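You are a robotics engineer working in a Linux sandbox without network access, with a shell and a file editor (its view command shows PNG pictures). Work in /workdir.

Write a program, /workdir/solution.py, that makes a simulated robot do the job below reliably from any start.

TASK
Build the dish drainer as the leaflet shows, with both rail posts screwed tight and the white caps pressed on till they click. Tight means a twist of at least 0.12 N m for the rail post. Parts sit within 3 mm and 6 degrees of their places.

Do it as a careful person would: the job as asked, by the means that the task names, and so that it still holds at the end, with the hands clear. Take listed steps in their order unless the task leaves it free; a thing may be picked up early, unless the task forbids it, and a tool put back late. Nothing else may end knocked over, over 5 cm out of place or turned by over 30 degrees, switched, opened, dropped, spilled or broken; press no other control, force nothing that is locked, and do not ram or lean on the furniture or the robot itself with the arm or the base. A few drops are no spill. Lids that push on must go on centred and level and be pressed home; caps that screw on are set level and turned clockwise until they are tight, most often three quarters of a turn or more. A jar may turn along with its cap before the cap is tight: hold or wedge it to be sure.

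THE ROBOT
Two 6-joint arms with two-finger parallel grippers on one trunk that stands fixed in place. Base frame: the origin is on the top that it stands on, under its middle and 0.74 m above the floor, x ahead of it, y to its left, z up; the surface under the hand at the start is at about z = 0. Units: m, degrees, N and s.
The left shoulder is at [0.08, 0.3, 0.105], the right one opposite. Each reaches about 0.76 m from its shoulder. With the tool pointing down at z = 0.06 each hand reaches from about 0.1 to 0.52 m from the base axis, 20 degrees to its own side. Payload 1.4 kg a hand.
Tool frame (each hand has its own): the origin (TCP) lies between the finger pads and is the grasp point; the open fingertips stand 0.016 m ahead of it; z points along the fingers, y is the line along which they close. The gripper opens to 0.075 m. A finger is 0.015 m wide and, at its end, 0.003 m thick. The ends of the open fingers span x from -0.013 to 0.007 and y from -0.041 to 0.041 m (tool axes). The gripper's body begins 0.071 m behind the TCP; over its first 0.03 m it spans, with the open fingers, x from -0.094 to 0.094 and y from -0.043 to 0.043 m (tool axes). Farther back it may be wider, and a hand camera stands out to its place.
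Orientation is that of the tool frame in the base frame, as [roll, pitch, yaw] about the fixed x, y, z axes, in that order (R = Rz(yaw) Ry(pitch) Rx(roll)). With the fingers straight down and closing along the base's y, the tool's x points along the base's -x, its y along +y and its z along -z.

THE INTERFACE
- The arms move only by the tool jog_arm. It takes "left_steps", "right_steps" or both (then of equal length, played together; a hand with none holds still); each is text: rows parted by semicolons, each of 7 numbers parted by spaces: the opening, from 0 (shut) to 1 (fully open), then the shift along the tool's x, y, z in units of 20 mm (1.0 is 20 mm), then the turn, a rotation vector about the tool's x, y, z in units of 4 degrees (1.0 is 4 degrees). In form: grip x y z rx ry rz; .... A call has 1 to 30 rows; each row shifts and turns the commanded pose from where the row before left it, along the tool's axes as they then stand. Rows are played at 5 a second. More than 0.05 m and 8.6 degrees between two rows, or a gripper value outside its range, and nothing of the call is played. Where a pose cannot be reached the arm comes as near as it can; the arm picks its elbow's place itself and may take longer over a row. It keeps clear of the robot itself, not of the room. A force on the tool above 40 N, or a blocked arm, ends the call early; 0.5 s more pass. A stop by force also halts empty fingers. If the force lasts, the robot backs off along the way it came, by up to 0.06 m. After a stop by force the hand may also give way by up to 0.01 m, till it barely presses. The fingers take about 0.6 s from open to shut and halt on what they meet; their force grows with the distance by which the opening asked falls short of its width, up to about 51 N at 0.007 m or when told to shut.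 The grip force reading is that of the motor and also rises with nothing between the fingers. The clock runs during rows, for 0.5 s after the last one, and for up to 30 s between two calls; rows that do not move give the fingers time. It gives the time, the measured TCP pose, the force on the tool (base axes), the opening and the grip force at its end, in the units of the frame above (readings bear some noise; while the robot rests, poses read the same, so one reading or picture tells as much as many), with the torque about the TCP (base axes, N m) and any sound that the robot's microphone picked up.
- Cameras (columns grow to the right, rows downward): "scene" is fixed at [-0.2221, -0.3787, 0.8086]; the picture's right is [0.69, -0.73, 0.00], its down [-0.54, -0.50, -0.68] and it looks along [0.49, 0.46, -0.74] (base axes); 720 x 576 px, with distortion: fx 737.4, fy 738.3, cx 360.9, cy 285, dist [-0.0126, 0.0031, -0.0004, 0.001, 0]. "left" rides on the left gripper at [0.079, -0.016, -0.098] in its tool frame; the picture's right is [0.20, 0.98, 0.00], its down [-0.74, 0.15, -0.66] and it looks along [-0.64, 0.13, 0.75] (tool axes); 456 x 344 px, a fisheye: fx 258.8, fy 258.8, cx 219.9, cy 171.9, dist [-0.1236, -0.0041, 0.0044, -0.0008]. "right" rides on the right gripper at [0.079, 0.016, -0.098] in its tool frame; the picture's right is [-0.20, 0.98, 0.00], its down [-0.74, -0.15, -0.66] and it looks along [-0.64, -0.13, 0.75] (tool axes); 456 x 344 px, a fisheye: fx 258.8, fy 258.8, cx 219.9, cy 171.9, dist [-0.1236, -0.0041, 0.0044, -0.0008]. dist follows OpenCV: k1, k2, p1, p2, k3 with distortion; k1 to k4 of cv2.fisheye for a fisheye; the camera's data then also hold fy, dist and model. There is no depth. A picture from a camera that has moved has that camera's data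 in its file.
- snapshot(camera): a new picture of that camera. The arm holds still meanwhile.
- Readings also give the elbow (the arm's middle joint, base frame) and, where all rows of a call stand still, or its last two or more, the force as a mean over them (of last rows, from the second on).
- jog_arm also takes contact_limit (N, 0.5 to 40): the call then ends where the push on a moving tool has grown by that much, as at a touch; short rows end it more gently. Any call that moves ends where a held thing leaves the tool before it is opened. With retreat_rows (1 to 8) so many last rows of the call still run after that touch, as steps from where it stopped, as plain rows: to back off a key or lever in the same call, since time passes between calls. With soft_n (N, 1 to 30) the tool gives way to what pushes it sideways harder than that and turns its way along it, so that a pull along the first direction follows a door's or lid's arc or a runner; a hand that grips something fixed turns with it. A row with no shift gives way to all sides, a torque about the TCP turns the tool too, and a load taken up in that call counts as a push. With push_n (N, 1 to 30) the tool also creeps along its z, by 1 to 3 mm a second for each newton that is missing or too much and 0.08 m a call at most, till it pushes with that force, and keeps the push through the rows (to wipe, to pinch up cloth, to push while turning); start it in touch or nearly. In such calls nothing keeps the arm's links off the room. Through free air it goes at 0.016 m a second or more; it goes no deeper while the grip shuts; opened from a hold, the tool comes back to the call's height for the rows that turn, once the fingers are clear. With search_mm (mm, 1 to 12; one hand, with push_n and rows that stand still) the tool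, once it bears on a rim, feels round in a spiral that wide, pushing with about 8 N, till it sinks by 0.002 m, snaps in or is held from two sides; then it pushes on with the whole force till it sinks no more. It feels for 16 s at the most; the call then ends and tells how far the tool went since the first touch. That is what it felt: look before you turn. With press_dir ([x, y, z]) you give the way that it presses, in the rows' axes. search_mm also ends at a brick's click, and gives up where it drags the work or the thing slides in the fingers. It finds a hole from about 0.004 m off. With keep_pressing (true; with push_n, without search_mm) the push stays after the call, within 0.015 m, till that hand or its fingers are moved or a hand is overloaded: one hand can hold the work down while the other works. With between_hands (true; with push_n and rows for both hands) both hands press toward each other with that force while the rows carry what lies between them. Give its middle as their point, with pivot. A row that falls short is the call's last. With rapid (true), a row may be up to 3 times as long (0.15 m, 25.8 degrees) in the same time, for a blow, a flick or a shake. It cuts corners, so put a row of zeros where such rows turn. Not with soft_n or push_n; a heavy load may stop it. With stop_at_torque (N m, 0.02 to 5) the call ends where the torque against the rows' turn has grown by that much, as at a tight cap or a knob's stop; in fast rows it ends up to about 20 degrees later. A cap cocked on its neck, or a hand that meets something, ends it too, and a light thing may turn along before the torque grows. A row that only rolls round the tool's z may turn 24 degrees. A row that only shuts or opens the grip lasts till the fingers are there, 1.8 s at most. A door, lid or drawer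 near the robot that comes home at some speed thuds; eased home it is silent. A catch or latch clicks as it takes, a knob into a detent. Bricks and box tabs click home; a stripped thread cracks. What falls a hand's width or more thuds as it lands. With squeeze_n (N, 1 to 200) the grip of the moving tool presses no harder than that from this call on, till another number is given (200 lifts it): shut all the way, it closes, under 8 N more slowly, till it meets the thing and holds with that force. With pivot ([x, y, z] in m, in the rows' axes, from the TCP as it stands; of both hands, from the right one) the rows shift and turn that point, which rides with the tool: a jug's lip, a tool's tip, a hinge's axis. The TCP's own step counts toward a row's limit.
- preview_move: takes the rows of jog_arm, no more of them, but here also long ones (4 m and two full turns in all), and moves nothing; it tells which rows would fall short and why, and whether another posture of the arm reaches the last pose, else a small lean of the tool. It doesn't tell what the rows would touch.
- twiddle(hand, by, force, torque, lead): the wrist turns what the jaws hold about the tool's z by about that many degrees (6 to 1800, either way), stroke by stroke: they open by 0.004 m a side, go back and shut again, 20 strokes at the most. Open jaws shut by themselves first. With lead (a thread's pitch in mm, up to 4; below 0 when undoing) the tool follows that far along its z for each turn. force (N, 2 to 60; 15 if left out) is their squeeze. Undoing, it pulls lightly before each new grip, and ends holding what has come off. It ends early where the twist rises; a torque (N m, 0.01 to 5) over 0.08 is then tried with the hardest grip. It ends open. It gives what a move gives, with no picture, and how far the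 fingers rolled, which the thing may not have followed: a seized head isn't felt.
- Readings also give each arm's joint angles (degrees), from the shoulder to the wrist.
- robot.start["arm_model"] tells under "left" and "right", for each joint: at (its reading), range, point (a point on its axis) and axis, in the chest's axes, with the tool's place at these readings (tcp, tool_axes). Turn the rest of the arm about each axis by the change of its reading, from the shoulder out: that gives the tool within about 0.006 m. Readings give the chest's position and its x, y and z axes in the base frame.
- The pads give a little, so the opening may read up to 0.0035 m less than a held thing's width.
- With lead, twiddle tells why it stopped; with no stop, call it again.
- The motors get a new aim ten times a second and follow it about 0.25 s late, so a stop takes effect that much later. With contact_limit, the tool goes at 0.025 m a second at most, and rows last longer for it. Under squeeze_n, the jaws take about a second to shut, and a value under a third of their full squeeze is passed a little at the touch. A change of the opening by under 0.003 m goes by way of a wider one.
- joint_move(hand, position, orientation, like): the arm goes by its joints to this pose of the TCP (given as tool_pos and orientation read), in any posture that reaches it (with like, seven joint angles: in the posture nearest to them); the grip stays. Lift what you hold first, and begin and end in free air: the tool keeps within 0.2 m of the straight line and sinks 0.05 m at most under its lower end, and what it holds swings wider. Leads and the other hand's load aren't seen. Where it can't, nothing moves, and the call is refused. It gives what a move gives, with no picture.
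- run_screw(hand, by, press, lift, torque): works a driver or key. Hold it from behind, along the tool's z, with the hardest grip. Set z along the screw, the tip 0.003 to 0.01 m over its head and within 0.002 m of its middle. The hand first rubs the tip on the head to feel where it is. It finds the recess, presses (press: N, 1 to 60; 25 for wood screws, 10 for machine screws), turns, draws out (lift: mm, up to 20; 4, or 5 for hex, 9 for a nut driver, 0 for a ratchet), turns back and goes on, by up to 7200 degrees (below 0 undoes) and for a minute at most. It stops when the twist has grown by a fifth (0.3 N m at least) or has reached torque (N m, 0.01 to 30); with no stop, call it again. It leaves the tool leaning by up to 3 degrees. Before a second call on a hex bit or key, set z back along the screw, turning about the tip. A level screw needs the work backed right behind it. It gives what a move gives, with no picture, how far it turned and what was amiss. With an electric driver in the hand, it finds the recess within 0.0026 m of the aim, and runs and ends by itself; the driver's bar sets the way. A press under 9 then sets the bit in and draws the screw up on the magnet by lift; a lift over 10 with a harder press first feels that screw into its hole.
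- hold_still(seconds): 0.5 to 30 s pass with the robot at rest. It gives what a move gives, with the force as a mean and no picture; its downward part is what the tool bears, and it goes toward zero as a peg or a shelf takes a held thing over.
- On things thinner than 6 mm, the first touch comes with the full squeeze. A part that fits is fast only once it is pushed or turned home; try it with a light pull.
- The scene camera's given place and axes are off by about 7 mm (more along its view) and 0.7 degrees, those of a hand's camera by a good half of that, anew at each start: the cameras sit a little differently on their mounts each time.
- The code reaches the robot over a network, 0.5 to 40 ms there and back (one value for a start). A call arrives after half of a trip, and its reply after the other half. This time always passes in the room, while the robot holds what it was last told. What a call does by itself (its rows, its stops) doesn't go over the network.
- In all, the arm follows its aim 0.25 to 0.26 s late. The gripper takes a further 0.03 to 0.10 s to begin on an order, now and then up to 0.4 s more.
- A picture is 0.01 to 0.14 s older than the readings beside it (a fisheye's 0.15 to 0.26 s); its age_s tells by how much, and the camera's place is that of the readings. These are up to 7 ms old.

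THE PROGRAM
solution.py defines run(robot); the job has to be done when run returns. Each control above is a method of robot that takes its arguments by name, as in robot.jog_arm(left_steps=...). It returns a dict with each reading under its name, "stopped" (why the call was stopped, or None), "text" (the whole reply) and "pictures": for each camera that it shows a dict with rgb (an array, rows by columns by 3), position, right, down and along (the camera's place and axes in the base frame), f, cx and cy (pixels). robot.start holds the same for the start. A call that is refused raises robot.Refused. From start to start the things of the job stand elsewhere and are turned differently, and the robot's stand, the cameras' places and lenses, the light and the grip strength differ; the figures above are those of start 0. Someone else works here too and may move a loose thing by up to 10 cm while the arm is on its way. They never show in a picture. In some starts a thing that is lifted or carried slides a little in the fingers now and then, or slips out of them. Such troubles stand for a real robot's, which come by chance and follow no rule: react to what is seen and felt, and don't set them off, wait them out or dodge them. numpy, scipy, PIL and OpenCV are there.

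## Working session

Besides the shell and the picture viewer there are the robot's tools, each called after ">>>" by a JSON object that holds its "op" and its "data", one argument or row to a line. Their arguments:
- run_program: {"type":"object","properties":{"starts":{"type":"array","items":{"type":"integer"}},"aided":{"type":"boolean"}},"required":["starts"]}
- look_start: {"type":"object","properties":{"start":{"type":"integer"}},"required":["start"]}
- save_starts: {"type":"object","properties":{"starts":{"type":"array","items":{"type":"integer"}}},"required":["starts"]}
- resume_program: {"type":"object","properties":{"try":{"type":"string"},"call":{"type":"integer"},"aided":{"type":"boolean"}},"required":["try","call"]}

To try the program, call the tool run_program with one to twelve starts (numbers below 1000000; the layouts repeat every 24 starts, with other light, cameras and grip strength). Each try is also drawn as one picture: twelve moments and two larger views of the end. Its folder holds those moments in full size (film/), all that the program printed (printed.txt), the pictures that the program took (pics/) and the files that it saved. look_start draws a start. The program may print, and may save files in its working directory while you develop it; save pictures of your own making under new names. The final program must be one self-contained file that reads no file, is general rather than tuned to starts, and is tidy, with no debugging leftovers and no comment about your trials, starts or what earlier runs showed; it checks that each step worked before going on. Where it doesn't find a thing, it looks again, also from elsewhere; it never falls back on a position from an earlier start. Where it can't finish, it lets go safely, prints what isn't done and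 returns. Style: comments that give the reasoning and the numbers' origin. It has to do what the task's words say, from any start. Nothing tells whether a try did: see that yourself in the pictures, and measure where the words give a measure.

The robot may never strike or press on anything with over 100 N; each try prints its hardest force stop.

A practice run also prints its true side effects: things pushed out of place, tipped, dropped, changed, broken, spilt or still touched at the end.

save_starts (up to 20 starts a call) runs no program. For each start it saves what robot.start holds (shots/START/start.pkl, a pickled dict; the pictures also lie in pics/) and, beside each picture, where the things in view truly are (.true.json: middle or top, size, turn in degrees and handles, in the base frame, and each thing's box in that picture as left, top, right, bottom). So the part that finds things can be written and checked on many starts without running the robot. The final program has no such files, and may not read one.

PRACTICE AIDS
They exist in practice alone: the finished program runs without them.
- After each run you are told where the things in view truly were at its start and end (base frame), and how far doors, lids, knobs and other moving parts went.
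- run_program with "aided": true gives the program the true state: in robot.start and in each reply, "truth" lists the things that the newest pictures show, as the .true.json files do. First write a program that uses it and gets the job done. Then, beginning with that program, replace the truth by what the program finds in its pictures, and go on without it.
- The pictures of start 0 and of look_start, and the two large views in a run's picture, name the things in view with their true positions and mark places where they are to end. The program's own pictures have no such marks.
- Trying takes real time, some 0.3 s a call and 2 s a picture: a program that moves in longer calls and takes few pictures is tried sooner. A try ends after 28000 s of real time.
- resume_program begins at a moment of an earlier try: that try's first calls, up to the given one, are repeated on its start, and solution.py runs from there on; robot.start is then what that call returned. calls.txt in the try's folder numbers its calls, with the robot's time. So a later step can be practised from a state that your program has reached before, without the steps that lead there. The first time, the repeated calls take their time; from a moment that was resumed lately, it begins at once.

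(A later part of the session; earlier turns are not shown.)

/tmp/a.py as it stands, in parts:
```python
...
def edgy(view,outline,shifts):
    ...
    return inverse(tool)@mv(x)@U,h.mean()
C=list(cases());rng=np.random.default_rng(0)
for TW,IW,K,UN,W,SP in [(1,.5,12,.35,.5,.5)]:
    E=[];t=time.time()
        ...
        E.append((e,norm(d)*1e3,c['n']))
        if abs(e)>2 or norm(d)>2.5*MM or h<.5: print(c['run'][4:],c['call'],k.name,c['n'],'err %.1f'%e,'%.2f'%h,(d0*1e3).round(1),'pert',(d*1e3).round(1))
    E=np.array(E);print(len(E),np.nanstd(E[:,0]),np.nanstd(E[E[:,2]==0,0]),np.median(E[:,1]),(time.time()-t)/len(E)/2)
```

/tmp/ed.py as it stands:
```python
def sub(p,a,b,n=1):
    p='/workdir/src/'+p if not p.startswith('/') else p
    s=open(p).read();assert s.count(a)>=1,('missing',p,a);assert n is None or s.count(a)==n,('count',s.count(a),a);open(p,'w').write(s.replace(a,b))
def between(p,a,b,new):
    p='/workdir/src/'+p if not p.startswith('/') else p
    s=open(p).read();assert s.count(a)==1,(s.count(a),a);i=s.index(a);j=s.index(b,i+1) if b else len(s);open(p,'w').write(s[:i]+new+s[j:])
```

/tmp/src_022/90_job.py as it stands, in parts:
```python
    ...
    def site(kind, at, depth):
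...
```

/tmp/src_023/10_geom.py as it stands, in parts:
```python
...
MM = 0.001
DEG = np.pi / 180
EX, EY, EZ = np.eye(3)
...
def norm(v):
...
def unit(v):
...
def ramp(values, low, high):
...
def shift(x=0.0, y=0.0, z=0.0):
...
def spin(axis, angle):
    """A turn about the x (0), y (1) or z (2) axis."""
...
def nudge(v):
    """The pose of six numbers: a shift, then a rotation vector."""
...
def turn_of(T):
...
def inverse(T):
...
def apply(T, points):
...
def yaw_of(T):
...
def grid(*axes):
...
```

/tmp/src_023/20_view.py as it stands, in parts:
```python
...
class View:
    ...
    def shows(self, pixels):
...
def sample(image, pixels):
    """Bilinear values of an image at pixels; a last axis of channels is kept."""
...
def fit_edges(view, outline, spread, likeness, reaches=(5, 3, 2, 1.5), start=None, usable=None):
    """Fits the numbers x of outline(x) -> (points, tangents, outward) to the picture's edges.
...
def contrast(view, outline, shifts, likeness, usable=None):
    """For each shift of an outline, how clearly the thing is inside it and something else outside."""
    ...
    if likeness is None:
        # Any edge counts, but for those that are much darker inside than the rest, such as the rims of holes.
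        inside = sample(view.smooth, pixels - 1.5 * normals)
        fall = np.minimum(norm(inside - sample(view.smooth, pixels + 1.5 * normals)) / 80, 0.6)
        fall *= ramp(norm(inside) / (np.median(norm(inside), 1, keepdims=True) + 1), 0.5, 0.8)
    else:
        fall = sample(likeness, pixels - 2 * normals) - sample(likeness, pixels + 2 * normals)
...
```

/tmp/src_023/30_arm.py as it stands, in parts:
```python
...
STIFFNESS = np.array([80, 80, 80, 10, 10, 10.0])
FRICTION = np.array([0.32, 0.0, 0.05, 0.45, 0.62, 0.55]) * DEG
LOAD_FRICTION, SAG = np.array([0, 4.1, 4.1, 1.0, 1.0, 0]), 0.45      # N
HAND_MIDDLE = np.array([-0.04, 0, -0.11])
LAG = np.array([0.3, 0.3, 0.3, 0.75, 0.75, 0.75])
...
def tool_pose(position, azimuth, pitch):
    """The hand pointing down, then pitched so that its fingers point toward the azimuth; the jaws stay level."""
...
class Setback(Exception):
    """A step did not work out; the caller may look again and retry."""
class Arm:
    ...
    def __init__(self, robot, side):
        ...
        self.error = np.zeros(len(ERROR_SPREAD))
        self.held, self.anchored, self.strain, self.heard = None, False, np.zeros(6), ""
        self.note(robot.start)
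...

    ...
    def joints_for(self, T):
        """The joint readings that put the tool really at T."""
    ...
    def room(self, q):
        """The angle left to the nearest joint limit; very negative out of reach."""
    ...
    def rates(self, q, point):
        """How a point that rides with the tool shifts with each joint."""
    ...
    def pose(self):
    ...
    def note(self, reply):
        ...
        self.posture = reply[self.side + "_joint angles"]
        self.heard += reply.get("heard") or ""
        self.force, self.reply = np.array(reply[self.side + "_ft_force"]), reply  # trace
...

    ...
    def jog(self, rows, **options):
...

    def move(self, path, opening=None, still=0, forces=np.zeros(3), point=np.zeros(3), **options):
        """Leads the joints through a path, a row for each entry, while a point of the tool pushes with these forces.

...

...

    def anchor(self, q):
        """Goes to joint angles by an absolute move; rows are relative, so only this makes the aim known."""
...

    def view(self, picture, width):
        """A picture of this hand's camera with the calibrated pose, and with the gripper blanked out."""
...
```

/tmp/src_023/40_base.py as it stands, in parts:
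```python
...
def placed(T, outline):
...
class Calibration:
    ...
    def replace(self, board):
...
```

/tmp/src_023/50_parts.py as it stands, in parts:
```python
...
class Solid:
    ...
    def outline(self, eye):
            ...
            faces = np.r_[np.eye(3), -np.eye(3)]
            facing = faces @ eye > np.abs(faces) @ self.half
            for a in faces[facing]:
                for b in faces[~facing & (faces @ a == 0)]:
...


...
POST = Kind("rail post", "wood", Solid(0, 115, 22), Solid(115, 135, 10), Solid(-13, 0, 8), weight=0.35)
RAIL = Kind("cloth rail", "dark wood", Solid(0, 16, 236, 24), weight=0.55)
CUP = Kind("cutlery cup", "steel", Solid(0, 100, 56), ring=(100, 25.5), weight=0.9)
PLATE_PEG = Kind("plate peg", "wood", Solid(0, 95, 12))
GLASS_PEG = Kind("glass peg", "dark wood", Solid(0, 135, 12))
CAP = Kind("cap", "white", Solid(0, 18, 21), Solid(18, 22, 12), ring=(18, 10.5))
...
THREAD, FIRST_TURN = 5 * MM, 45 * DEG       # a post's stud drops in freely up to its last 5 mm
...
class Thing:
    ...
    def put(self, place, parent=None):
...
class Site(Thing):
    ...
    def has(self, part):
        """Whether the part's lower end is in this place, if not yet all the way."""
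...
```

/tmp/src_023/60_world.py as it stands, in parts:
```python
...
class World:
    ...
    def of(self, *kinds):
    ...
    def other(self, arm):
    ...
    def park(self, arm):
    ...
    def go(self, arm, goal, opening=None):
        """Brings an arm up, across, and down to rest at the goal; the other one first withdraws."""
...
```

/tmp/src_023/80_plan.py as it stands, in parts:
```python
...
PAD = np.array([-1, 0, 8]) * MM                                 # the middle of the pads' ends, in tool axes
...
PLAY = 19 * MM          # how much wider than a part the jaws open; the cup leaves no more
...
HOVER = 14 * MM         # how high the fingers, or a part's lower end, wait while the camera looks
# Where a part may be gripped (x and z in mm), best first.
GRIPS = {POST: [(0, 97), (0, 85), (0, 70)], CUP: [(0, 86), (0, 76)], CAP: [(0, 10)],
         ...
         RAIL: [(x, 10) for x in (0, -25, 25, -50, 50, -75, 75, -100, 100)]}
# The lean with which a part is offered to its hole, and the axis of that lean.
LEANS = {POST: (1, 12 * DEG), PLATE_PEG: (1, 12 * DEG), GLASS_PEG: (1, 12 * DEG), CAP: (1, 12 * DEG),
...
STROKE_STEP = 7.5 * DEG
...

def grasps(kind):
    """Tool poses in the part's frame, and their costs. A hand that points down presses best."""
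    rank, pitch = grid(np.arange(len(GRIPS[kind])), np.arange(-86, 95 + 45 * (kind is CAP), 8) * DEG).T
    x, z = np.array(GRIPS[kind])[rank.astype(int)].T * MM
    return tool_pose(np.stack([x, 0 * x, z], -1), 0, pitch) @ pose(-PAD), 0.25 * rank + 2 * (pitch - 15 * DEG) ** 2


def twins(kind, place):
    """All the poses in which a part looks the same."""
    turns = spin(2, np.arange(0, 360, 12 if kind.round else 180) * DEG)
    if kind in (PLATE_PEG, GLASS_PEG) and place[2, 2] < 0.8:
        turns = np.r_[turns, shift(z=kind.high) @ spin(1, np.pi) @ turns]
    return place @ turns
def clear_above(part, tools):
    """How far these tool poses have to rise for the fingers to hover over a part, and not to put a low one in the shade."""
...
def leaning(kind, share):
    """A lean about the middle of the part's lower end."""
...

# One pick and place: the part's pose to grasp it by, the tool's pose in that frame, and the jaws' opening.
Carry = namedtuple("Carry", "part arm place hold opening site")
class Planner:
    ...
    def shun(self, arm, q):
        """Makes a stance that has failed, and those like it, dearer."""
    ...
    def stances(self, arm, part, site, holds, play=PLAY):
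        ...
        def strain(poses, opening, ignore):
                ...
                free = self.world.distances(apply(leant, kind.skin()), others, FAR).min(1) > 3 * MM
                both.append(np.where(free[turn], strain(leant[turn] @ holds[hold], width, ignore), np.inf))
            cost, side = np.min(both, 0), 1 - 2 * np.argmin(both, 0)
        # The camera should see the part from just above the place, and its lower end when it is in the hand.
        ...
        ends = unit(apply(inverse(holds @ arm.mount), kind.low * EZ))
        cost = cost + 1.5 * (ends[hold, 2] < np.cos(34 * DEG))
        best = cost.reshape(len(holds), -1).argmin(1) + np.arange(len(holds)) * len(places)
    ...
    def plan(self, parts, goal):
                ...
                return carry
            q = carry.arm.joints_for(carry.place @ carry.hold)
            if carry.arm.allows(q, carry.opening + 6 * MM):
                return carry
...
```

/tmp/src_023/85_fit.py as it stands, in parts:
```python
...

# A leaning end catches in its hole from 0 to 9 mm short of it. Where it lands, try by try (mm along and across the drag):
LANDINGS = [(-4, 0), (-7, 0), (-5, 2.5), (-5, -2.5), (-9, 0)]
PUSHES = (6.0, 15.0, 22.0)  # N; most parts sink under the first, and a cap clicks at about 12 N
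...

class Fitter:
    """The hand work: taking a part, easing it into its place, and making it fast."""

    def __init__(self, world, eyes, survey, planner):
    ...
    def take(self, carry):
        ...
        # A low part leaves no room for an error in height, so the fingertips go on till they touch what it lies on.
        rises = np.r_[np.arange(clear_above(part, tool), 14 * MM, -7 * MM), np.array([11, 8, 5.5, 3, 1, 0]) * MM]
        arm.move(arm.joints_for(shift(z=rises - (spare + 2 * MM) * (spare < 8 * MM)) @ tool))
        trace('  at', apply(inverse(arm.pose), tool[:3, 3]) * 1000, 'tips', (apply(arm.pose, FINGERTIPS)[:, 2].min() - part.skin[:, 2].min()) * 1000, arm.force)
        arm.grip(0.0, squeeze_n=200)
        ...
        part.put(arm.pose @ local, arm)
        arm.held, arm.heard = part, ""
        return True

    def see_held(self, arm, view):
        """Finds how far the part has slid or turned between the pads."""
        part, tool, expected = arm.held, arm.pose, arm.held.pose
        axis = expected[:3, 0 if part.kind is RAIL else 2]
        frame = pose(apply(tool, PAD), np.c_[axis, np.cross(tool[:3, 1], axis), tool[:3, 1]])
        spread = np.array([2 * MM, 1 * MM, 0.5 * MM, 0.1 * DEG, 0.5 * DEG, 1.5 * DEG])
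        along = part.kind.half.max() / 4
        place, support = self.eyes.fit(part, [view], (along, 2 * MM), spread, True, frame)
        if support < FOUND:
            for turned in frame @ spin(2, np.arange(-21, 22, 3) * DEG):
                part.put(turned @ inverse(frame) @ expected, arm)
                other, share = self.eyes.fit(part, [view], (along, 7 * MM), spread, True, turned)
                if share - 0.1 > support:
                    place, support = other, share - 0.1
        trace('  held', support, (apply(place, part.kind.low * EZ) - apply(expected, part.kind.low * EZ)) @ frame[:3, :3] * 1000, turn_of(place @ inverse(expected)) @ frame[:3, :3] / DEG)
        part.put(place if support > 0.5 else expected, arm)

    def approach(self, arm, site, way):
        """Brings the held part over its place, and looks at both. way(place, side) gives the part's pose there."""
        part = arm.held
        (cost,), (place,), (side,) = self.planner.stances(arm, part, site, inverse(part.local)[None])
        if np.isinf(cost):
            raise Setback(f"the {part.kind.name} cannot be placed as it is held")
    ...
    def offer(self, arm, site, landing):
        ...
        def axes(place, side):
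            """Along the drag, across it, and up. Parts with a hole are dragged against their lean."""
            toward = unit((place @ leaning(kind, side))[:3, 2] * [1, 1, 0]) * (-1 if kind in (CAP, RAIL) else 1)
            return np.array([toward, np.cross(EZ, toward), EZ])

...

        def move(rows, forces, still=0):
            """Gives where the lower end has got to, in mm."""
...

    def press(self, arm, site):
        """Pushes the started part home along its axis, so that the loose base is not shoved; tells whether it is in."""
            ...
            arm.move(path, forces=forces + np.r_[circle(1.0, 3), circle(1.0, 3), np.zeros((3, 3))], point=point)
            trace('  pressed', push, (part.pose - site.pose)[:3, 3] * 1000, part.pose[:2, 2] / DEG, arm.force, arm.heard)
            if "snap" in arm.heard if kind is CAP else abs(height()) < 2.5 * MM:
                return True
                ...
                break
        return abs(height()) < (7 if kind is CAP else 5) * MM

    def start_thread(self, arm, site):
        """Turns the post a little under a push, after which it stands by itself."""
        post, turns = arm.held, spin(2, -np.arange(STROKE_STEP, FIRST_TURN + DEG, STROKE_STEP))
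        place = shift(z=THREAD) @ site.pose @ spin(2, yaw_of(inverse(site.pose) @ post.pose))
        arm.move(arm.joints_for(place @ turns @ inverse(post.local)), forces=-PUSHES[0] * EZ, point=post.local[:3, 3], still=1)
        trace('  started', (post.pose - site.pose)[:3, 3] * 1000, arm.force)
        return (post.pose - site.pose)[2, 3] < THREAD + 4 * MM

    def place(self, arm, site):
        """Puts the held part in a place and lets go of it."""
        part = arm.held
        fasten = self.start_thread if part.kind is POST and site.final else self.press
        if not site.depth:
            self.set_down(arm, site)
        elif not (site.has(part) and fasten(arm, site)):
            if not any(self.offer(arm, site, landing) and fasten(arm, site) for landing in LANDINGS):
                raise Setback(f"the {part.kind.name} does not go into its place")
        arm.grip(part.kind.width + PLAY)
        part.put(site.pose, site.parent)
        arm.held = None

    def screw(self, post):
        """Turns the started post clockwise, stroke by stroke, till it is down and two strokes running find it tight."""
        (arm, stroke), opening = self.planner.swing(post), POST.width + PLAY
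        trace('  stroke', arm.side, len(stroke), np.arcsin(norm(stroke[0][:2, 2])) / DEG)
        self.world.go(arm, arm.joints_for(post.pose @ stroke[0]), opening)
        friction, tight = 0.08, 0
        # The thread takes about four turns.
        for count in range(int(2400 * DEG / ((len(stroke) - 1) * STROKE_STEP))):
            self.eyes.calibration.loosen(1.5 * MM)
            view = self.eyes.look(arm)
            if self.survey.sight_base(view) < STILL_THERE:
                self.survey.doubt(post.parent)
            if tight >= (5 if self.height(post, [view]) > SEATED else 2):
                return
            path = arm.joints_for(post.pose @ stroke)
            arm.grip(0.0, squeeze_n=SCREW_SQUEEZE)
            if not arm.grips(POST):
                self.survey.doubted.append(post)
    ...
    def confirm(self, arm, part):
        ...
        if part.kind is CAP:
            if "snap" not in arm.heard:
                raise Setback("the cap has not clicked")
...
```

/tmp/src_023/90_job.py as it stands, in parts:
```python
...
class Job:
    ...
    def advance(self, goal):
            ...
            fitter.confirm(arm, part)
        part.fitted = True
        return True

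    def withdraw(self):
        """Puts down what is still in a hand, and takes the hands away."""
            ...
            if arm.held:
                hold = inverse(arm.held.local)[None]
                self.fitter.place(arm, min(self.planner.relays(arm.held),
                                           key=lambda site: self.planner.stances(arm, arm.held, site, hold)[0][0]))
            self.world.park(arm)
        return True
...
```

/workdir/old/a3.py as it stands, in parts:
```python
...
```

```bash
cd /workdir && cat > /tmp/e.py <<'E'
exec(open('/workdir/dev/ed.py').read())
sub('50_parts.py','''            facing = faces @ eye > np.abs(faces) @ self.half
''','''            beyond = faces @ eye - np.abs(faces) @ self.half
            facing = beyond >= min(beyond.max(), 0)
''')
E
python3 /tmp/e.py; python3 /tmp/a.py
```

```text
start0 59 rail post 0 err nan 0.78 [-10.8  -1.   -8. ] pert [ 3.1  0.6 -1.9]
start0 65 rail post 1 err nan 0.68 [-7.5 -0.4 -8.1] pert [ 0.4 -0.4  2.9]
start0 71 rail post 2 err nan 0.68 [-1. -0. -8.] pert [-0.1 -0.5  4.9]
start17 57 rail post 0 err nan 0.57 [-45.9   0.8  12.5] pert [ 0.  -0.2  4. ]
start17 63 rail post 1 err nan 0.39 [25.3 -0.8  3.5] pert [ 0.9  0.2 -0.8]
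start22 340 plate peg 0 err 2.1 1.00 [ 5.   0.8 -4.2] pert [-0.7  0.1  2.7]
start22 352 plate peg 2 err -1.5 0.94 [-0.4  0.1  1.4] pert [-2.3  0.5 10.2]
start22 358 plate peg 3 err -1.9 0.94 [0.1 0.  1.1] pert [-1.7  0.5  8.4]
start22 373 plate peg 0 err -2.4 0.91 [ 1.8  0.6 -2.1] pert [-0.8  0.1  0.9]
start22 378 plate peg 1 err -2.9 0.91 [ 2.   0.5 -2.1] pert [-0.5  0.1  1.4]
start22 393 plate peg 0 err -4.8 0.83 [8.5 0.1 0.3] pert [ 0.5 -0.1 -0.9]
start22 413 plate peg 0 err -1.3 0.92 [1.7 0.  3. ] pert [ 1.7 -0.1 -3.7]
start22 429 plate peg 0 err -6.0 0.75 [ 4.4 -0.4 -3.1] pert [-0.2 -0.   0.3]
start22 438 plate peg 1 err -2.9 0.93 [2.  0.  0.1] pert [ 0.  -0.  -0.1]
start22 455 plate peg 0 err -1.1 0.85 [0.2 0.  1.6] pert [-4.2  0.5  6.7]
start22 467 plate peg 2 err 4.5 0.88 [ 7.9  0.5 -0.5] pert [-0.1  0.1  1.1]
start22 473 plate peg 3 err 5.5 0.82 [6.  0.2 0.9] pert [-0.8  0.   2.9]
start22 527 plate peg 0 err -3.0 0.91 [ 3.9  0.1 -0.2] pert [ 1.1 -0.2 -6.7]
start22 563 plate peg 1 err 2.0 0.86 [-0.5  0.3 -6.3] pert [-1.4  0.5  9.4]
start22 569 plate peg 2 err 2.9 0.91 [-2.7  0.  -3.9] pert [-1.3  0.5 10.5]
start22 600 glass peg 1 err -4.2 0.96 [-6.3  0.9  0.3] pert [ 0.8  0.  -1.2]
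start22 606 glass peg 2 err -3.9 0.96 [-15.5   1.    1.2] pert [ 0.1 -0.  -0.1]
start22 612 glass peg 3 err -2.2 0.95 [-33.6   0.9   5.1] pert [ 0.3 -0.1 -0.7]
start22 618 glass peg 4 err 1.4 1.00 [-50.7   0.5  11.9] pert [ 1.6 -0.3 -9.4]
start3 344 plate peg 0 err 1.8 0.94 [2.3 0.2 2.2] pert [-0.9  0.3  3.8]
start3 374 plate peg 0 err 4.3 0.82 [ 6.1  0.4 -1.3] pert [ 0.1 -0.1 -0.6]
start3 389 plate peg 0 err -0.1 0.84 [ 2. -0.  1.] pert [-1.4  0.4  5.5]
start3 423 plate peg 2 err 2.4 0.97 [-36.1   0.4  10.7] pert [-0.1  0.2  1.1]
start3 429 plate peg 3 err -2.1 0.85 [-41.1   1.   11.1] pert [-0.8 -0.1 -3.2]
start3 443 plate peg 5 err -2.5 0.82 [-43.1   1.   12.4] pert [ 0.2 -0.1 -1.1]
start8 168 rail post 0 err nan 0.38 [-10.6  -0.6   0.5] pert [-3.2  0.7 -3.9]
start8 414 plate peg 0 err -1.0 0.94 [1.5 0.6 1. ] pert [ 0.9 -0.4 -5. ]
start8 420 plate peg 1 err -0.6 1.00 [1.7 0.5 0.8] pert [ 1.3 -0.5 -7.4]
start8 527 plate peg 0 err 2.3 0.94 [ 4.6  0.7 -3.6] pert [-0.4  0.   1.3]
start8 533 plate peg 1 err -0.4 1.00 [ 6.4  0.5 -1.2] pert [-1.7  0.3  5.6]
start8 550 plate peg 0 err 3.2 1.00 [ 4.5  0.9 -2.8] pert [-0.1  0.   0.1]
start8 592 plate peg 1 err 3.6 0.91 [-6.5  0.1 -1.2] pert [-0.1 -0.   0.2]
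start8 607 plate peg 0 err 2.0 0.88 [-1.9  0.7  0.7] pert [ 9.1 -0.6 -2.6]
start8 666 glass peg 0 err 0.1 1.00 [ 2.5 -0.3  0.3] pert [-0.6 -0.3  4.6]
97 2.133111618436383 1.9772643282048608 1.0381409084265798 0.16747148626858427
```

```bash
cd /workdir && python3 - <<'E'
s=open('/tmp/a.py').read()
s=s.replace("C=list(cases());rng=np.random.default_rng(0)","C=[c for c in cases() if c['run'] not in('023_start0','023_start17')]")
s=s.replace("[(1,.5,12,.35,.5,.5)]","eval(sys.argv[1])").replace("E=[];t=","rng=np.random.default_rng(0);E=[];t=")
s=s.replace("if abs(e)>2 or norm(d)>2.5*MM or h<.5: print","if len(sys.argv)>2 and (abs(e)>2 or norm(d)>2.5*MM or h<.5): print")
s=s.replace("print(len(E),np.nanstd(E[:,0]),np.nanstd(E[E[:,2]==0,0]),np.median(E[:,1]),(time.time()-t)/len(E)/2)","print((TW,IW,K,UN,W,SP),'sd all %.2f first %.2f pert med %.1f >2.5: %d'%(np.nanstd(E[:,0]),np.nanstd(E[E[:,2]==0,0]),np.median(E[:,1]),(E[:,1]>2.5).sum()))")
open('/tmp/a2.py','w').write(s)
E
python3 /tmp/a2.py "[(1,.5,12,.35,1,.5),(1,.5,5,.45,.5,.5),(1,.5,5,.45,1,.5),(0,0,12,.45,.5,.5),(1,0,12,.35,.5,.5)]" > /tmp/o1 & python3 /tmp/a2.py "[(1,1,12,.35,.5,.5),(1,0,5,.45,1,.5),(.5,0,20,.35,.7,.3),(1,0,25,.3,.5,1),(2,0,8,.35,.7,.5)]"; wait; cat /tmp/o1
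```

```text
(1, 1, 12, 0.35, 0.5, 0.5) sd all 1.74 first 1.69 pert med 0.9 >2.5: 18
(1, 0, 5, 0.45, 1, 0.5) sd all 1.94 first 0.94 pert med 2.6 >2.5: 45
(0.5, 0, 20, 0.35, 0.7, 0.3) sd all 1.58 first 1.04 pert med 1.9 >2.5: 38
(1, 0, 25, 0.3, 0.5, 1) sd all 1.79 first 1.33 pert med 0.9 >2.5: 31
(2, 0, 8, 0.35, 0.7, 0.5) sd all 2.06 first 1.56 pert med 1.6 >2.5: 33
(1, 0.5, 12, 0.35, 1, 0.5) sd all 1.74 first 1.39 pert med 1.3 >2.5: 32
(1, 0.5, 5, 0.45, 0.5, 0.5) sd all 2.25 first 1.96 pert med 1.0 >2.5: 20
(1, 0.5, 5, 0.45, 1, 0.5) sd all 1.83 first 1.57 pert med 1.4 >2.5: 32
(0, 0, 12, 0.45, 0.5, 0.5) sd all 1.72 first 1.20 pert med 1.8 >2.5: 33
(1, 0, 12, 0.35, 0.5, 0.5) sd all 2.04 first 1.31 pert med 1.2 >2.5: 30
```

```bash
cd /workdir && python3 - <<'E'
s=open('/tmp/a2.py').read()
s=s.replace("def edgy(view,outline,shifts):","def edgy(view,outline,shifts,axis):")
s=s.replace("return np.where(view.shows(px),d/(d+K),UN).sum(1)","""g=np.where(np.abs(tangents@axis)>.9,0,np.sign((points-points.mean(0))@axis));G=(g[:,None]==[0,1,-1])*1.;sh=view.shows(px)*1.
    return (((sh*d/(d+K))@G+UN)/(sh@G+1))@np.array([20,EW,EW])""")
s=s.replace("slides@axes.T)","slides@axes.T,axis)").replace("for TW,IW,K,UN,W,SP in","for TW,IW,K,UN,W,SP,EW in").replace("(TW,IW,K,UN,W,SP)","(TW,IW,K,UN,W,SP,EW)")
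open('/tmp/a2.py','w').write(s)
E
python3 /tmp/a2.py "[(1,.5,12,.3,.5,.5,12),(1,1,12,.3,.5,.5,12),(1,0,12,.3,.5,.5,12),(0,0,12,.3,.5,.5,12),(1,0,20,.2,.5,.5,12)]" > /tmp/o1 & python3 /tmp/a2.py "[(1,.5,12,.3,.8,.5,12),(1,.5,12,.3,.8,.5,20),(1,0,12,.3,.8,.3,20),(0,0,20,.3,.8,.5,20),(1,0,12,.3,.3,.5,8)]"; wait; cat /tmp/o1
```

```text
(1, 0.5, 12, 0.3, 0.8, 0.5, 12) sd all 2.15 first 1.88 pert med 0.8 >2.5: 22
(1, 0.5, 12, 0.3, 0.8, 0.5, 20) sd all 2.63 first 2.13 pert med 0.8 >2.5: 20
(1, 0, 12, 0.3, 0.8, 0.3, 20) sd all 3.54 first 3.67 pert med 0.9 >2.5: 21
(0, 0, 20, 0.3, 0.8, 0.5, 20) sd all 3.42 first 2.93 pert med 1.0 >2.5: 33
(1, 0, 12, 0.3, 0.3, 0.5, 8) sd all 2.62 first 1.72 pert med 0.7 >2.5: 15
(1, 0.5, 12, 0.3, 0.5, 0.5, 12) sd all 2.61 first 2.15 pert med 0.8 >2.5: 15
(1, 1, 12, 0.3, 0.5, 0.5, 12) sd all 2.42 first 2.16 pert med 0.8 >2.5: 13
(1, 0, 12, 0.3, 0.5, 0.5, 12) sd all 2.51 first 1.51 pert med 0.8 >2.5: 18
(0, 0, 12, 0.3, 0.5, 0.5, 12) sd all 2.31 first 1.68 pert med 0.9 >2.5: 31
(1, 0, 20, 0.2, 0.5, 0.5, 12) sd all 2.65 first 1.63 pert med 0.6 >2.5: 17
```

```bash
cd /workdir && python3 - <<'E'
s=open('/tmp/a2.py').read()
i=s.index("    d=np.maximum");j=s.index("def square")
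s=s[:i]+"""    d=np.maximum(norm(ins-out)-TW*norm(S(px+1.2*t)-S(px-1.2*t)),0);d=d/(d+K)
    if IW: d*=ramp(norm(ins)/(np.median(norm(ins),1,keepdims=True)+1),.5,.8)
    g=np.abs(tangents@axis)<.9
    return (np.where(view.shows(px),d-UN,0)*np.where(g,EW,1)).sum(1)
"""+s[j:]
open('/tmp/a3.py','w').write(s)
E
python3 /tmp/a3.py "[(0,1,20,.35,.7,.3,1),(.5,1,20,.35,.7,.3,1),(.5,1,20,.35,.5,.3,1),(.5,1,20,.45,.5,.3,1.5),(0,1,20,.45,.5,.3,1)]" > /tmp/o1 & python3 /tmp/a3.py "[(1,1,15,.35,.5,.3,1),(1,1,15,.35,.7,.3,2),(.5,1,30,.3,.5,.3,1),(.5,1,30,.2,.5,.3,1),(.5,1,20,0,.5,.3,1)]"; wait; cat /tmp/o1
```

```text
(1, 1, 15, 0.35, 0.5, 0.3, 1) sd all 1.61 first 1.12 pert med 1.2 >2.5: 20
(1, 1, 15, 0.35, 0.7, 0.3, 2) sd all 1.77 first 1.09 pert med 1.2 >2.5: 24
(0.5, 1, 30, 0.3, 0.5, 0.3, 1) sd all 1.42 first 1.08 pert med 1.4 >2.5: 29
(0.5, 1, 30, 0.2, 0.5, 0.3, 1) sd all 1.42 first 1.04 pert med 1.5 >2.5: 31
(0.5, 1, 20, 0, 0.5, 0.3, 1) sd all 1.94 first 1.92 pert med 1.5 >2.5: 37
(0, 1, 20, 0.35, 0.7, 0.3, 1) sd all 1.48 first 1.01 pert med 1.9 >2.5: 37
(0.5, 1, 20, 0.35, 0.7, 0.3, 1) sd all 1.38 first 1.02 pert med 1.9 >2.5: 38
(0.5, 1, 20, 0.35, 0.5, 0.3, 1) sd all 1.42 first 1.06 pert med 1.4 >2.5: 27
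(0.5, 1, 20, 0.45, 0.5, 0.3, 1.5) sd all 1.60 first 1.26 pert med 1.2 >2.5: 28
(0, 1, 20, 0.45, 0.5, 0.3, 1) sd all 1.70 first 1.18 pert med 1.8 >2.5: 31
```

```bash
cd /workdir && cat > /tmp/e.py <<'E'
exec(open('/workdir/dev/ed.py').read())
sub('20_view.py','''        # Any edge counts, but for those that are much darker inside than the rest, such as the rims of holes.
        inside = sample(view.smooth, pixels - 1.5 * normals)
        fall = np.minimum(norm(inside - sample(view.smooth, pixels + 1.5 * normals)) / 80, 0.6)
        fall *= ramp(norm(inside) / (np.median(norm(inside), 1, keepdims=True) + 1), 0.5, 0.8)
''','''        # Any edge that runs the outline's way counts, unless it is much darker inside than the rest, as a hole's rim is.
        inside, outside, ahead, behind = [sample(view.smooth, pixels + 1.2 * way * step)
                                          for step in (normals, normals[:, ::-1] * [1, -1]) for way in (-1, 1)]
        edge = np.maximum(norm(inside - outside) - norm(ahead - behind), 0)
        fall = edge / (edge + 15) * ramp(norm(inside) / (np.median(norm(inside), 1, keepdims=True) + 1), 0.5, 0.8) - 0.3
''')
between('30_arm.py','''    def move(self, path''','''    def anchor''','''    def loads(self, q):
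        """By what angles friction holds each joint back there, and by what angles weight bends it."""
        lever = self.rates(q, HAND_MIDDLE)[2] / STIFFNESS
        sag = SAG * lever
        if self.held:
            sag += self.held.kind.weight * self.rates(q, apply(self.held.local, self.held.kind.middle))[2] / STIFFNESS
        return FRICTION + LOAD_FRICTION * np.abs(lever), sag

    def move(self, path, opening=None, still=0, forces=np.zeros(3), point=np.zeros(3), **options):
        """Leads the joints through a path, a row for each entry, while a point of the tool pushes with these forces.

        The aims run ahead of the path by the joints' friction and lag, and by what their springs need for the force.
        """
        if self.room(path).min() < -1 * DEG:
            raise Setback(f"the {self.side} hand cannot reach there")
        last, aims = self.q, []
        way = np.clip((self.aim - self.strain - self.q) / (self.loads(self.q)[0] + 1e-6), -1, 1)
        for q, following, force in zip(path, np.r_[path[1:], path[-1:]], np.broadcast_to(forces, (len(path), 3))):
            (friction, sag), moves = self.loads(q), np.abs(q - last) > 0.1 * DEG
            way, last = np.where(moves, np.sign(q - last), way), np.where(moves, q, last)
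            self.strain = sag + force @ self.rates(q, point) / STIFFNESS
            aims.append(np.clip(q + way * friction + LAG * (following - q) + self.strain, *self.limits.T))
        self.jog(self.rows(aims + aims[-1:] * still, opening), **options)

    def settle(self, path, point):
        """Follows a path through free air, then corrects by the readings till a point of the tool is where it should be.

        A joint that has to turn back gets less than its full friction added, so that it stops short rather than beyond.
        """
        self.move(path, still=1)
        q, friction = path[-1], self.loads(path[-1])[0]
        for count in range(5):
            miss = q - self.q
            trace('      settle', count, self.rates(q, point) @ miss * 1000, miss / DEG)
            if norm(self.rates(q, point) @ miss * [1, 1, 0.5]) < 0.6 * MM:
                break
            pull = np.maximum(np.sign(miss) * (self.aim - self.strain - self.q), 0.8 * friction)
            aim = np.where(np.abs(miss) > 0.06 * DEG, q + self.strain + np.sign(miss) * pull, self.aim)
            self.jog(self.rows([np.clip(aim, *self.limits.T)] * 2))

    def grip(self, opening, **options):
        """Sets the jaws. The springs are slackened first, or the hand would jump as it lets go."""
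        self.strain = SAG * self.rates(self.q, HAND_MIDDLE)[2] / STIFFNESS
        self.jog(self.rows([self.q + self.strain]) + self.rows([self.aim] * 2, opening), **options)

''')
sub('30_arm.py','''self.held, self.anchored, self.strain, self.heard = None, False, np.zeros(6), ""''','''self.held, self.anchored, self.strain, self.clicks = None, False, np.zeros(6), 0''')
sub('30_arm.py','''self.heard += reply.get("heard") or ""''','''self.clicks += "snap" in (reply.get("heard") or "")''',2)

between('80_plan.py','# Where a part may be gripped','# The lean with','''# Where a part may be gripped (x and z in mm).
GRIPS = {POST: [(0, z) for z in (97, 82, 67, 52)], CUP: [(0, 86), (0, 74)], CAP: [(0, 10)],
         PLATE_PEG: [(0, z) for z in (80, 66, 52)], GLASS_PEG: [(0, z) for z in (119, 102, 85, 68)],
         RAIL: [(x, 10) for x in range(-100, 101, 25)]}
''')
between('80_plan.py','def grasps','def twins','''def grasps(kind):
    """Tool poses in the part's frame, and their costs.

    A hand that points down presses best. The pads let a part turn at about 0.25 N m, so a short lever is safest.
    """
    rank, pitch = grid(np.arange(len(GRIPS[kind])), np.arange(-86, 95 + 45 * (kind is CAP), 8) * DEG).T
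    x, z = np.array(GRIPS[kind])[rank.astype(int)].T * MM
    lever = np.abs(x) + z - z.min()
    return tool_pose(np.stack([x, 0 * x, z], -1), 0, pitch) @ pose(-PAD), 25 * lever + 2 * (pitch - 15 * DEG) ** 2


''')
sub('80_plan.py','''# One pick and place''','''def drag_of(kind, leant):
    """The level direction in which a leaning part is dragged: toward its lean, or against it if it has the hole."""
    return unit(leant[..., :3, 2] * [1, 1, 0]) * (-1 if kind in (CAP, RAIL) else 1)


# One pick and place''')
sub('80_plan.py','''                both.append(np.where(free[turn], strain(leant[turn] @ holds[hold], width, ignore), np.inf))
''','''                # A part follows the soft wrist well when it is drawn toward it, and badly when it is pushed ahead of it.
                wrist = unit((leant[turn] @ holds[hold] @ inverse(arm.reach) - leant[turn])[:, :3, 3])
                pushed = 5 * np.maximum(-(wrist * drag_of(kind, leant[turn])).sum(1), 0)
                both.append(np.where(free[turn], strain(leant[turn] @ holds[hold], width, ignore) + pushed, np.inf))
''')
sub('80_plan.py','''cost = cost + 1.5 * (ends[hold, 2] < np.cos(34 * DEG))''','''cost = cost + 4 * ramp(np.arccos(ends[hold, 2]), 28 * DEG, 40 * DEG) * (site is not part and site.depth > 0)''')
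sub('80_plan.py','''            q = carry.arm.joints_for(carry.place @ carry.hold)
''','''            self.world.park(self.world.other(carry.arm))
            q = carry.arm.joints_for(carry.place @ carry.hold)
''')

sub('85_fit.py','''# A leaning end catches in its hole from 0 to 9 mm short of it. Where it lands, try by try (mm along and across the drag):
LANDINGS = [(-4, 0), (-7, 0), (-5, 2.5), (-5, -2.5), (-9, 0)]''','''# A leaning end catches in its hole from 0 to 9 mm short of it, and up to 1.5 mm beside it.
# Where it lands, try by try (mm along and across the drag):
LANDINGS = [(-3.5, 0), (-6, 0), (-4, 1.5), (-4, -1.5), (-1, 0), (-9, 0)]
PEG_SWAY = 7.0              # mm; how far the top of a glass peg gives way in its loose hole''')
sub('85_fit.py','''

class Fitter:''','''

def squared(local):
    """The nearest pose, in tool axes, at which a part lies centred and flat between the pads."""
    across = local[:3, :3] @ unit(local[1, :3] * [1, 1, 0])
    local = pose(PAD) @ nudge(np.r_[0, 0, 0, np.cross(across, EY)]) @ pose(-PAD) @ local
    return shift(y=-local[1, 3]) @ local


class Fitter:''')
between('85_fit.py','''        rises = np.r_[np.arange(clear_above''','''        trace('  at',''','''        rises = np.r_[np.arange(clear_above(part, tool), 14 * MM, -7 * MM), np.array([11, 8, 6, 5]) * MM]
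        arm.settle(arm.joints_for(shift(z=rises + max(-spare, 0)) @ tool), PAD)
        arm.move(arm.joints_for(shift(z=np.linspace(4 * MM + max(-spare, 0), -(spare + 2 * MM) * (spare < 8 * MM), 4)) @ tool))
''')
sub('85_fit.py','''arm.held, arm.heard = part, ""''','''arm.held = part''')
between('85_fit.py','''    def see_held''','''    def approach''','''    def see_held(self, arm, view):
        """Finds how far the part has slid or turned between the pads; the farther, the clearer the picture must be."""
        part, kind, tool = arm.held, arm.held.kind, arm.pose
        pad, expected, trials = tool @ pose(PAD), tool @ squared(part.local), []
        # Slides along the part, sideways on the pads, and toward one pad.
        slides = grid(np.linspace(-1, 1, 25) * max(kind.half.max() / 4, 5 * MM), np.arange(-4, 5, 2) * MM, [-0.6 * MM, 0, 0.6 * MM])
        for turn in np.arange(-30, 31, 1.5) * DEG:
            place = pad @ spin(1, turn) @ inverse(pad) @ expected
            along = place[:3, kind.half.argmax() * (kind is RAIL) + 2 * kind.round]
            axes = np.c_[along, np.cross(tool[:3, 1], along), tool[:3, 1]]
            rarity = np.log1p((slides / [3 * MM, 1.5 * MM, MM]) ** 2).sum(1) + np.log1p((turn / (1.5 * DEG)) ** 2)
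            scores = contrast(view, kind.outline(place, view.eye), slides @ axes.T, None) - 0.5 * rarity
            trials.append((scores.max(), pose(axes @ slides[scores.argmax()]) @ place, pose(pad[:3, 3], axes)))
        _, place, frame = max(trials, key=lambda trial: trial[0])
        outline = placed(inverse(frame), kind.outline(place, view.eye))
        x, _, hits = fit_edges(view, lambda x: placed(frame @ nudge(x), outline),
                               [MM, 0.5 * MM, 0.3 * MM, 0.1 * DEG, 0.3 * DEG, 0.3 * DEG], None, (2, 1.5))
        place = frame @ nudge(x) @ inverse(frame) @ place
        trace('  held', hits.sum() / (len(hits) + 3), (apply(place, part.kind.low * EZ) - apply(expected, part.kind.low * EZ)) @ frame[:3, :3] * 1000, turn_of(place @ inverse(expected)) @ frame[:3, :3] / DEG)
        part.put(place if hits.sum() > 0.5 * len(hits) + 2 else expected, arm)

''')
sub('85_fit.py','place[:3, kind.half.argmax() * (kind is RAIL) + 2 * kind.round]','place[:3, 2 if kind.round else 0]')
sub('85_fit.py','''            """Along the drag, across it, and up. Parts with a hole are dragged against their lean."""
            toward = unit((place @ leaning(kind, side))[:3, 2] * [1, 1, 0]) * (-1 if kind in (CAP, RAIL) else 1)
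''','''            """Along the drag, across it, and up."""
            toward = drag_of(kind, place @ leaning(kind, side))
''')
between('85_fit.py','''        def move(rows, forces, still=0):''','''    def press''','''        def path(rows):
            return arm.joints_for(poses(*stance, rows) @ inverse(part.local))

        def move(rows, forces=np.zeros(3), still=0):
            """Gives where the lower end has got to, in mm."""
            arm.move(path(rows), forces=forces @ frame, point=end, still=still)
            gap = frame @ (apply(arm.pose, end) - apply(site.pose, (kind.low + site.depth) * EZ)) / MM
            trace('    end', gap, frame[:2] @ part.pose[:3, 2] / DEG, frame @ arm.force)
            return gap

        give, sway = frame @ arm.give(end) @ frame.T, PEG_SWAY * (kind is CAP)
        trace('  offer side', stance[1], landing, 'give', give[2] * 1000, np.diag(give)[:2] * 1000, 'lever', norm(end - PAD) * 1000)
        arm.settle(path([(landing[0], z, 1) for z in (11, 7, 4.5, 3.5)]), end)
        landed = move([(landing[0], z, 1) for z in (1.5, -0.5, -2.5)])
        # The soft wrist turns a push along the drag into a rise; the downward force has to outweigh that.
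        ways = np.linspace(min(landed[0], -2), 2 + sway, 4 + int((max(-landed[0], 0) + sway) / 2))[1:]
        drag = np.minimum(1.3 + 0.6 * np.arange(len(ways)), 2.5)
        down = np.clip((drag * give[2, 0] + 3 * MM) / give[2, 2], 2.5, 6)
        steer = np.clip((landing[1] - landed[1]) / max(-landed[0], 3), -0.4, 0.4)
        across = steer * drag + 0.3 * (-1) ** np.arange(len(ways))
        dragged = move([(way, landed[2] - 1, 1) for way in ways], np.c_[drag, across, -down], 1)
        if dragged[0] > 9 + 1.5 * sway and dragged[2] > landed[2] - 2:
            return False
        # Way, depth and lean of the end; force along the drag, across it, and up.
        rows = np.array([(1, -3, 0.8, 2, 0.8, -4), (1, -4, 0.6, 2, -0.8, -4), (1, -5, 0.4, 2, 0.8, -4), (1, -6, 0.2, 1.5, -0.8, -4),
                         (0, -7, 0, 1, 0.8, -4), (0, -8, 0, 0, -0.8, -4), (0, -9, 0, 0, 0, -4)])
        stood = move(rows[:, :3] * [1 + sway, 1, 1] + [0, landed[2], 0], rows[:, 3:])
        return stood[2] < max(landed[2], -0.5) - 4.5 and (kind is CUP or norm(stood[:2]) < 14)

''')
sub('85_fit.py','''arm.force, arm.heard)
            if "snap" in arm.heard if kind is CAP else abs(height()) < 2.5 * MM:''','''arm.force, arm.clicks)
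            if self.clicked() if kind is CAP else abs(height()) < 2.5 * MM:''')
sub('85_fit.py','''        return abs(height()) < (7 if kind is CAP else 5) * MM
''','''        return abs(height()) < 7 * MM

    def clicked(self):
        """Whether one more click has been heard than there are caps fitted."""
        return sum(arm.clicks for arm in self.world.arms) > sum(cap.fitted for cap in self.world.of(CAP))
''')
between('85_fit.py','''    def start_thread''','''    def screw''','''    def start_thread(self, arm, site):
        """Turns the post a little under a push, after which it stands by itself; tells whether it does.

        The stud sinks too little to be sure of it by the height. But one that stands beside its hole gives way to a
        light sideways push by some 10 mm each way, and one in its hole does not.
        """
        post, turns = arm.held, spin(2, -np.arange(STROKE_STEP, FIRST_TURN + DEG, STROKE_STEP))
        place, stud = shift(z=THREAD) @ site.pose @ spin(2, yaw_of(inverse(site.pose) @ post.pose)), post.local[:3, 3]
        arm.move(arm.joints_for(place @ turns @ inverse(post.local)), forces=-PUSHES[0] * EZ, point=stud, still=1)
        trace('  started', (post.pose - site.pose)[:3, 3] * 1000, arm.force)
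        rest, reached = np.tile(arm.q, (3, 1)), []
        for push in (1.3, -1.3, 0):
            arm.move(rest, forces=push * arm.pose[:3, 1] - 0.5 * EZ, point=stud)
            reached.append(apply(post.pose, POST.low * EZ))
        trace('  wiggled', (reached[0] - reached[1]) * 1000, (post.pose - site.pose)[:3, 3] * 1000)
        return norm(reached[0] - reached[1]) < 4 * MM and (post.pose - site.pose)[2, 3] < THREAD + 5 * MM

    def place(self, arm, site):
        """Puts the held part in a place and lets go of it. If it will not go in, it is put down to be taken anew."""
        part = arm.held
        fasten = self.start_thread if part.kind is POST and site.final else self.press
        if not site.depth:
            self.set_down(arm, site)
        elif not (site.has(part) and fasten(arm, site)):
            if not any(self.offer(arm, site, landing) and fasten(arm, site) for landing in LANDINGS):
                self.planner.shun(arm, arm.q)
                if site.final:
                    self.put_down(arm)
                raise Setback(f"the {part.kind.name} does not go into its place")
        arm.grip(part.kind.width + PLAY)
        part.put(site.pose, site.parent)
        arm.held = None

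    def put_down(self, arm):
        part, hold = arm.held, inverse(arm.held.local)[None]
        self.place(arm, min(self.planner.relays(part), key=lambda site: self.planner.stances(arm, part, site, hold)[0][0]))

''')
sub('85_fit.py','''if "snap" not in arm.heard:''','''if not self.clicked():''')
between('90_job.py','''                hold = inverse(arm.held.local)[None]''','''            self.world.park(arm)''','''                self.fitter.put_down(arm)
''')
E
python3 /tmp/e.py && ./build.sh /dev/null && cat /tmp/b.py | head -30; grep -n "heard" dev/*.py | head
```

```text
exec(open('/workdir/dev/off.py').read());exec(open('/workdir/dev/mw.py').read())
for s in (STARTS[int(sys.argv[1])::2] if len(sys.argv)==2 else map(int,sys.argv[2:])): plan_all(s)
dev/e8.py:10:    def rep(t): trace(t,(arm.pose-P0)[:3,3]*1000,arm.force,arm.width,(arm.q-arm.aim)/DEG,{k:v for k,v in arm.reply.items() if 'sound' in k or 'stop' in k or 'heard' in k})
dev/j2.py:17:    trace('  give', norm(arm.give(point,np.zeros(3))[:,2])*1000, arm.give(point,point)[2,2]*1000, arm.heard, tz(arm)); arm.heard=''
dev/j2.py:22:        a=('F',force,(part.pose - site.pose)[2, 3] * 1000,arm.force[2],'stretch',norm((arm.frames(arm.aim)[-1]-arm.read)[:3,3])*1000,np.abs(arm.aim-arm.q).max()/DEG,tz(arm)[1],arm.heard);arm.heard=''
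```

```bash
cd /workdir && cat > /tmp/e.py <<'E'
exec(open('/workdir/dev/ed.py').read())
sub('30_arm.py','''self.strain, self.clicks = None, False, np.zeros(6), 0''','''self.strain, self.clicked = None, False, np.zeros(6), False''')
sub('30_arm.py','self.clicks +=','self.clicked |=',2)
sub('85_fit.py','arm.force, arm.clicks)','arm.force, self.clicked())')
between('85_fit.py','''        """Whether one more click''','''    def start_thread''','''        """Whether a click has been heard since the last part was fitted."""
        return any(arm.clicked for arm in self.world.arms)

''')
sub('90_job.py','''        part.fitted = True
''','''        part.fitted = True
        for arm in world.arms:
            arm.clicked = False
''')
E
python3 /tmp/e.py && ./build.sh /dev/null; cat dev/mw.py
```

```text
exec(open('/workdir/dev/mock.py').read())
CAPS={1:[(120,71),(33,109),(532,-104)],2:[(100,114),(435,-173),(375,-265)],6:[(137,-120),(70,42),(451,-153)],9:[(185,-169),(102,-8),(235,-220)],13:[(205,-135),(12,-195),(31,-78)],17:[(151,50),(206,-24),(211,146)],19:[(105,83),(140,206),(242,-226)],8:[(181,95),(60,86),(103,172)],11:[(183,-230),(207,86),(145,-25)],16:[(134,211),(555,-115),(220,-119)],22:[(157,170),(131,117),(110,-44)],23:[(380,-77),(230,12),(66,-51)],0:[(175,50),(120,-10),(210,-130)]}
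def mock_world(s):
    robot=Mock(s);w=World(robot);tr=truth(s)
    for a in w.arms: a.move(np.linspace(a.q,PARKED,11)[1:])
    P=lambda t,z=0:flat_pose(*t['centre'][:2],t['yaw']*DEG,z);get=lambda n:[t for t in tr if t['name']==n]
    base=w.add(Thing(BASE,P(get('drainer base')[0])));w.add(Thing(RAIL,P(get('cloth rail')[0])));w.add(Thing(CUP,P(get('cutlery cup')[0])))
    for kind,name in((LONG_HOLDER,'plate peg'),(SHORT_HOLDER,'glass peg')):
        ts=get(name);yaw=(ts[0]['yaw']+90)*DEG if ts else 0;c=apply(spin(2,-yaw),np.array([t['centre'] for t in ts] or [(.33,base.pose[1,3]-.25,0)]))
        o=(c[:,0].min()+.09,c[:,1].min()+.027) if kind is LONG_HOLDER else (c[:,0].min()+.05,c[0,1]-.025)
        T=spin(2,yaw)@shift(*o) if s!=20 or kind is LONG_HOLDER else flat_pose(.3,-.233,0)
        h=w.add(Thing(kind,T));w.things+=[Thing(k,T@pose(np.array(at)*MM),h) for k,at in SLOTS[kind]]
    for x,y in CAPS.get(s,[]): w.add(Thing(CAP,shift(x*MM,y*MM)))
    x=apply(base.pose,BASE.skin())[:,0].max()+.015
    w.add(Thing(LEAFLET,shift(x,base.pose[1,3]+{13:-.08,23:-.03,2:-.05,17:.04,19:.04}.get(s,0))@spin(1,LEAFLET_LEAN)))
    w.unseen=[wall(max(.44,.02+max(apply(t.pose,t.kind.skin())[:,1].max() for t in w.things if t.kind.colour)))]
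    return w,base
def plan_all(s):
    w,base=mock_world(s);pl=Planner(w);o=[];t=time.time()
    for g in sites(base):
        parts=sorted([p for p in w.of(g.kind) if not p.fitted],key=lambda p:norm(p.middle[:2]-[.15,.05]))
        txt=g.kind.name.split()[-1][:2] if g.kind not in(PLATE_PEG,GLASS_PEG) else g.kind.name[0]
        for leg in range(3*bool(parts)):
            try: part,arm,place,hold,op,site=pl.choose(parts,g);txt+="n"*int(op<g.kind.width+.015)
            except Setback: txt+=':FAIL';part,site=parts[0],g
            else: txt+=':%s%d/%.0f'%(arm.side[0].upper(),round(np.arctan2(hold[0,2],-hold[2,2])/DEG),pl.cost)
            part.put(site.pose,site.parent);parts=[part]
            if site is g: part.fitted=True;break
        o.append(txt)
    print(s,*o,'%.0fs'%(time.time()-t),flush=True)
```

```bash
cd /workdir && sed -i "s|txt+=':%s%d/%.0f'%(arm.side\[0\].upper(),round(np.arctan2(hold\[0,2\],-hold\[2,2\])/DEG),pl.cost)|txt+=':%s%d@%d/%.0f'%(arm.side[0].upper(),round(np.arctan2(hold[0,2],-hold[2,2])/DEG),round(1000*apply(hold,PAD)[0 if g.kind is RAIL else 2]),pl.cost)|" dev/mw.py && (python3 /tmp/b.py 0 0 3 8 > /tmp/o1 & python3 /tmp/b.py 0 9 17 22; wait; cat /tmp/o1)
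```

```text
9 po:L42@97/6 po:R34@82/4 ra:R42@-75/5 cu:R26@74/1 p:L42@52/2 p:L50@52/2 p:L50@52/2 p:L50@52/2 p:L50@52/2 p:L50@52/2 p:L34@52/2 p:L42@52/2 p:L42@52/2 p:L10@52/1 g:L26@85/2 g:R26@85/2 g:R18@85/2 ca:R42@10/4 ca:L34@10/3 ca:R26@10/3 10s
17 po:R58@67/5 po:R34@82/4 ra:L-38@75/14 cu:R26@74/1 p:L26@80/3 p:L42@66/3 p:L50@52/2 p:L50@52/2 p:L26@80/2 p:L26@52/1 p:L34@52/1 p:L26@52/1 p:L34@52/2 p:L2@52/2 g:R26@85/2 g:R18@85/2 g:R18@85/2 ca:L26@10/3 ca:R26@10/3 ca:R26@10/3 11s
22 po:R26@82/2 po:R18@97/2 ra:R26@0/3 cu:L26@86/2 p:L-22@66/4 p:L-22@52/4 p:L-22@52/3 p:L-22@80/4 p:L-6@66/4 p:L42@52/2 p:L34@52/2 p:L26@80/2 p:L34@66/2 p:L34@52/2 g:L42@119/7 g:L50@119/8 g:R34@102/5 ca:L26@10/3 ca:L34@10/3 ca:L26@10/3 10s
0 po:R58@67/6 po:R34@82/4 ra:L42@0/4 cu:R26@86/1 p:L42@52/2 p:L50@52/2 p:L42@66/2 p:L50@52/2 p:L50@52/2 p:L18@52/1 p:L50@52/2 p:L26@52/2 p:L50@52/2 p:L50@52/2 g:R26@85/2 g:R26@85/2 g:R18@85/2 ca:R34@10/3 ca:L26@10/3 ca:R26@10/3 10s
3 po:L34@82/4 po:R42@67/4 ra:L-30@-25/5 cu:R18@86/1 p:L42@66/2 p:L26@80/3 p:L42@66/2 p:L50@52/2 p:L50@52/2 p:L42@52/2 p:L42@52/2 p:L42@52/2 p:L34@52/2 p:L10@52/1 g:L26@85/2 g:R26@85/2 g:R26@85/2 ca ca ca 8s
8 po:L34@82/4 po:R58@52/4 ra:L-30@-25/6 cu:R26@74/1 p:L42@52/2 p:L50@52/2 p:L50@52/2 p:L50@52/2 p:L50@52/2 p:L18@52/1 p:L34@52/2 p:L26@52/2 p:L42@52/2 p:L42@52/2 g:L26@85/2 g:R26@85/2 g:R26@85/2 ca:L26@10/3 ca:L34@10/4 ca:R34@10/3 9s
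```

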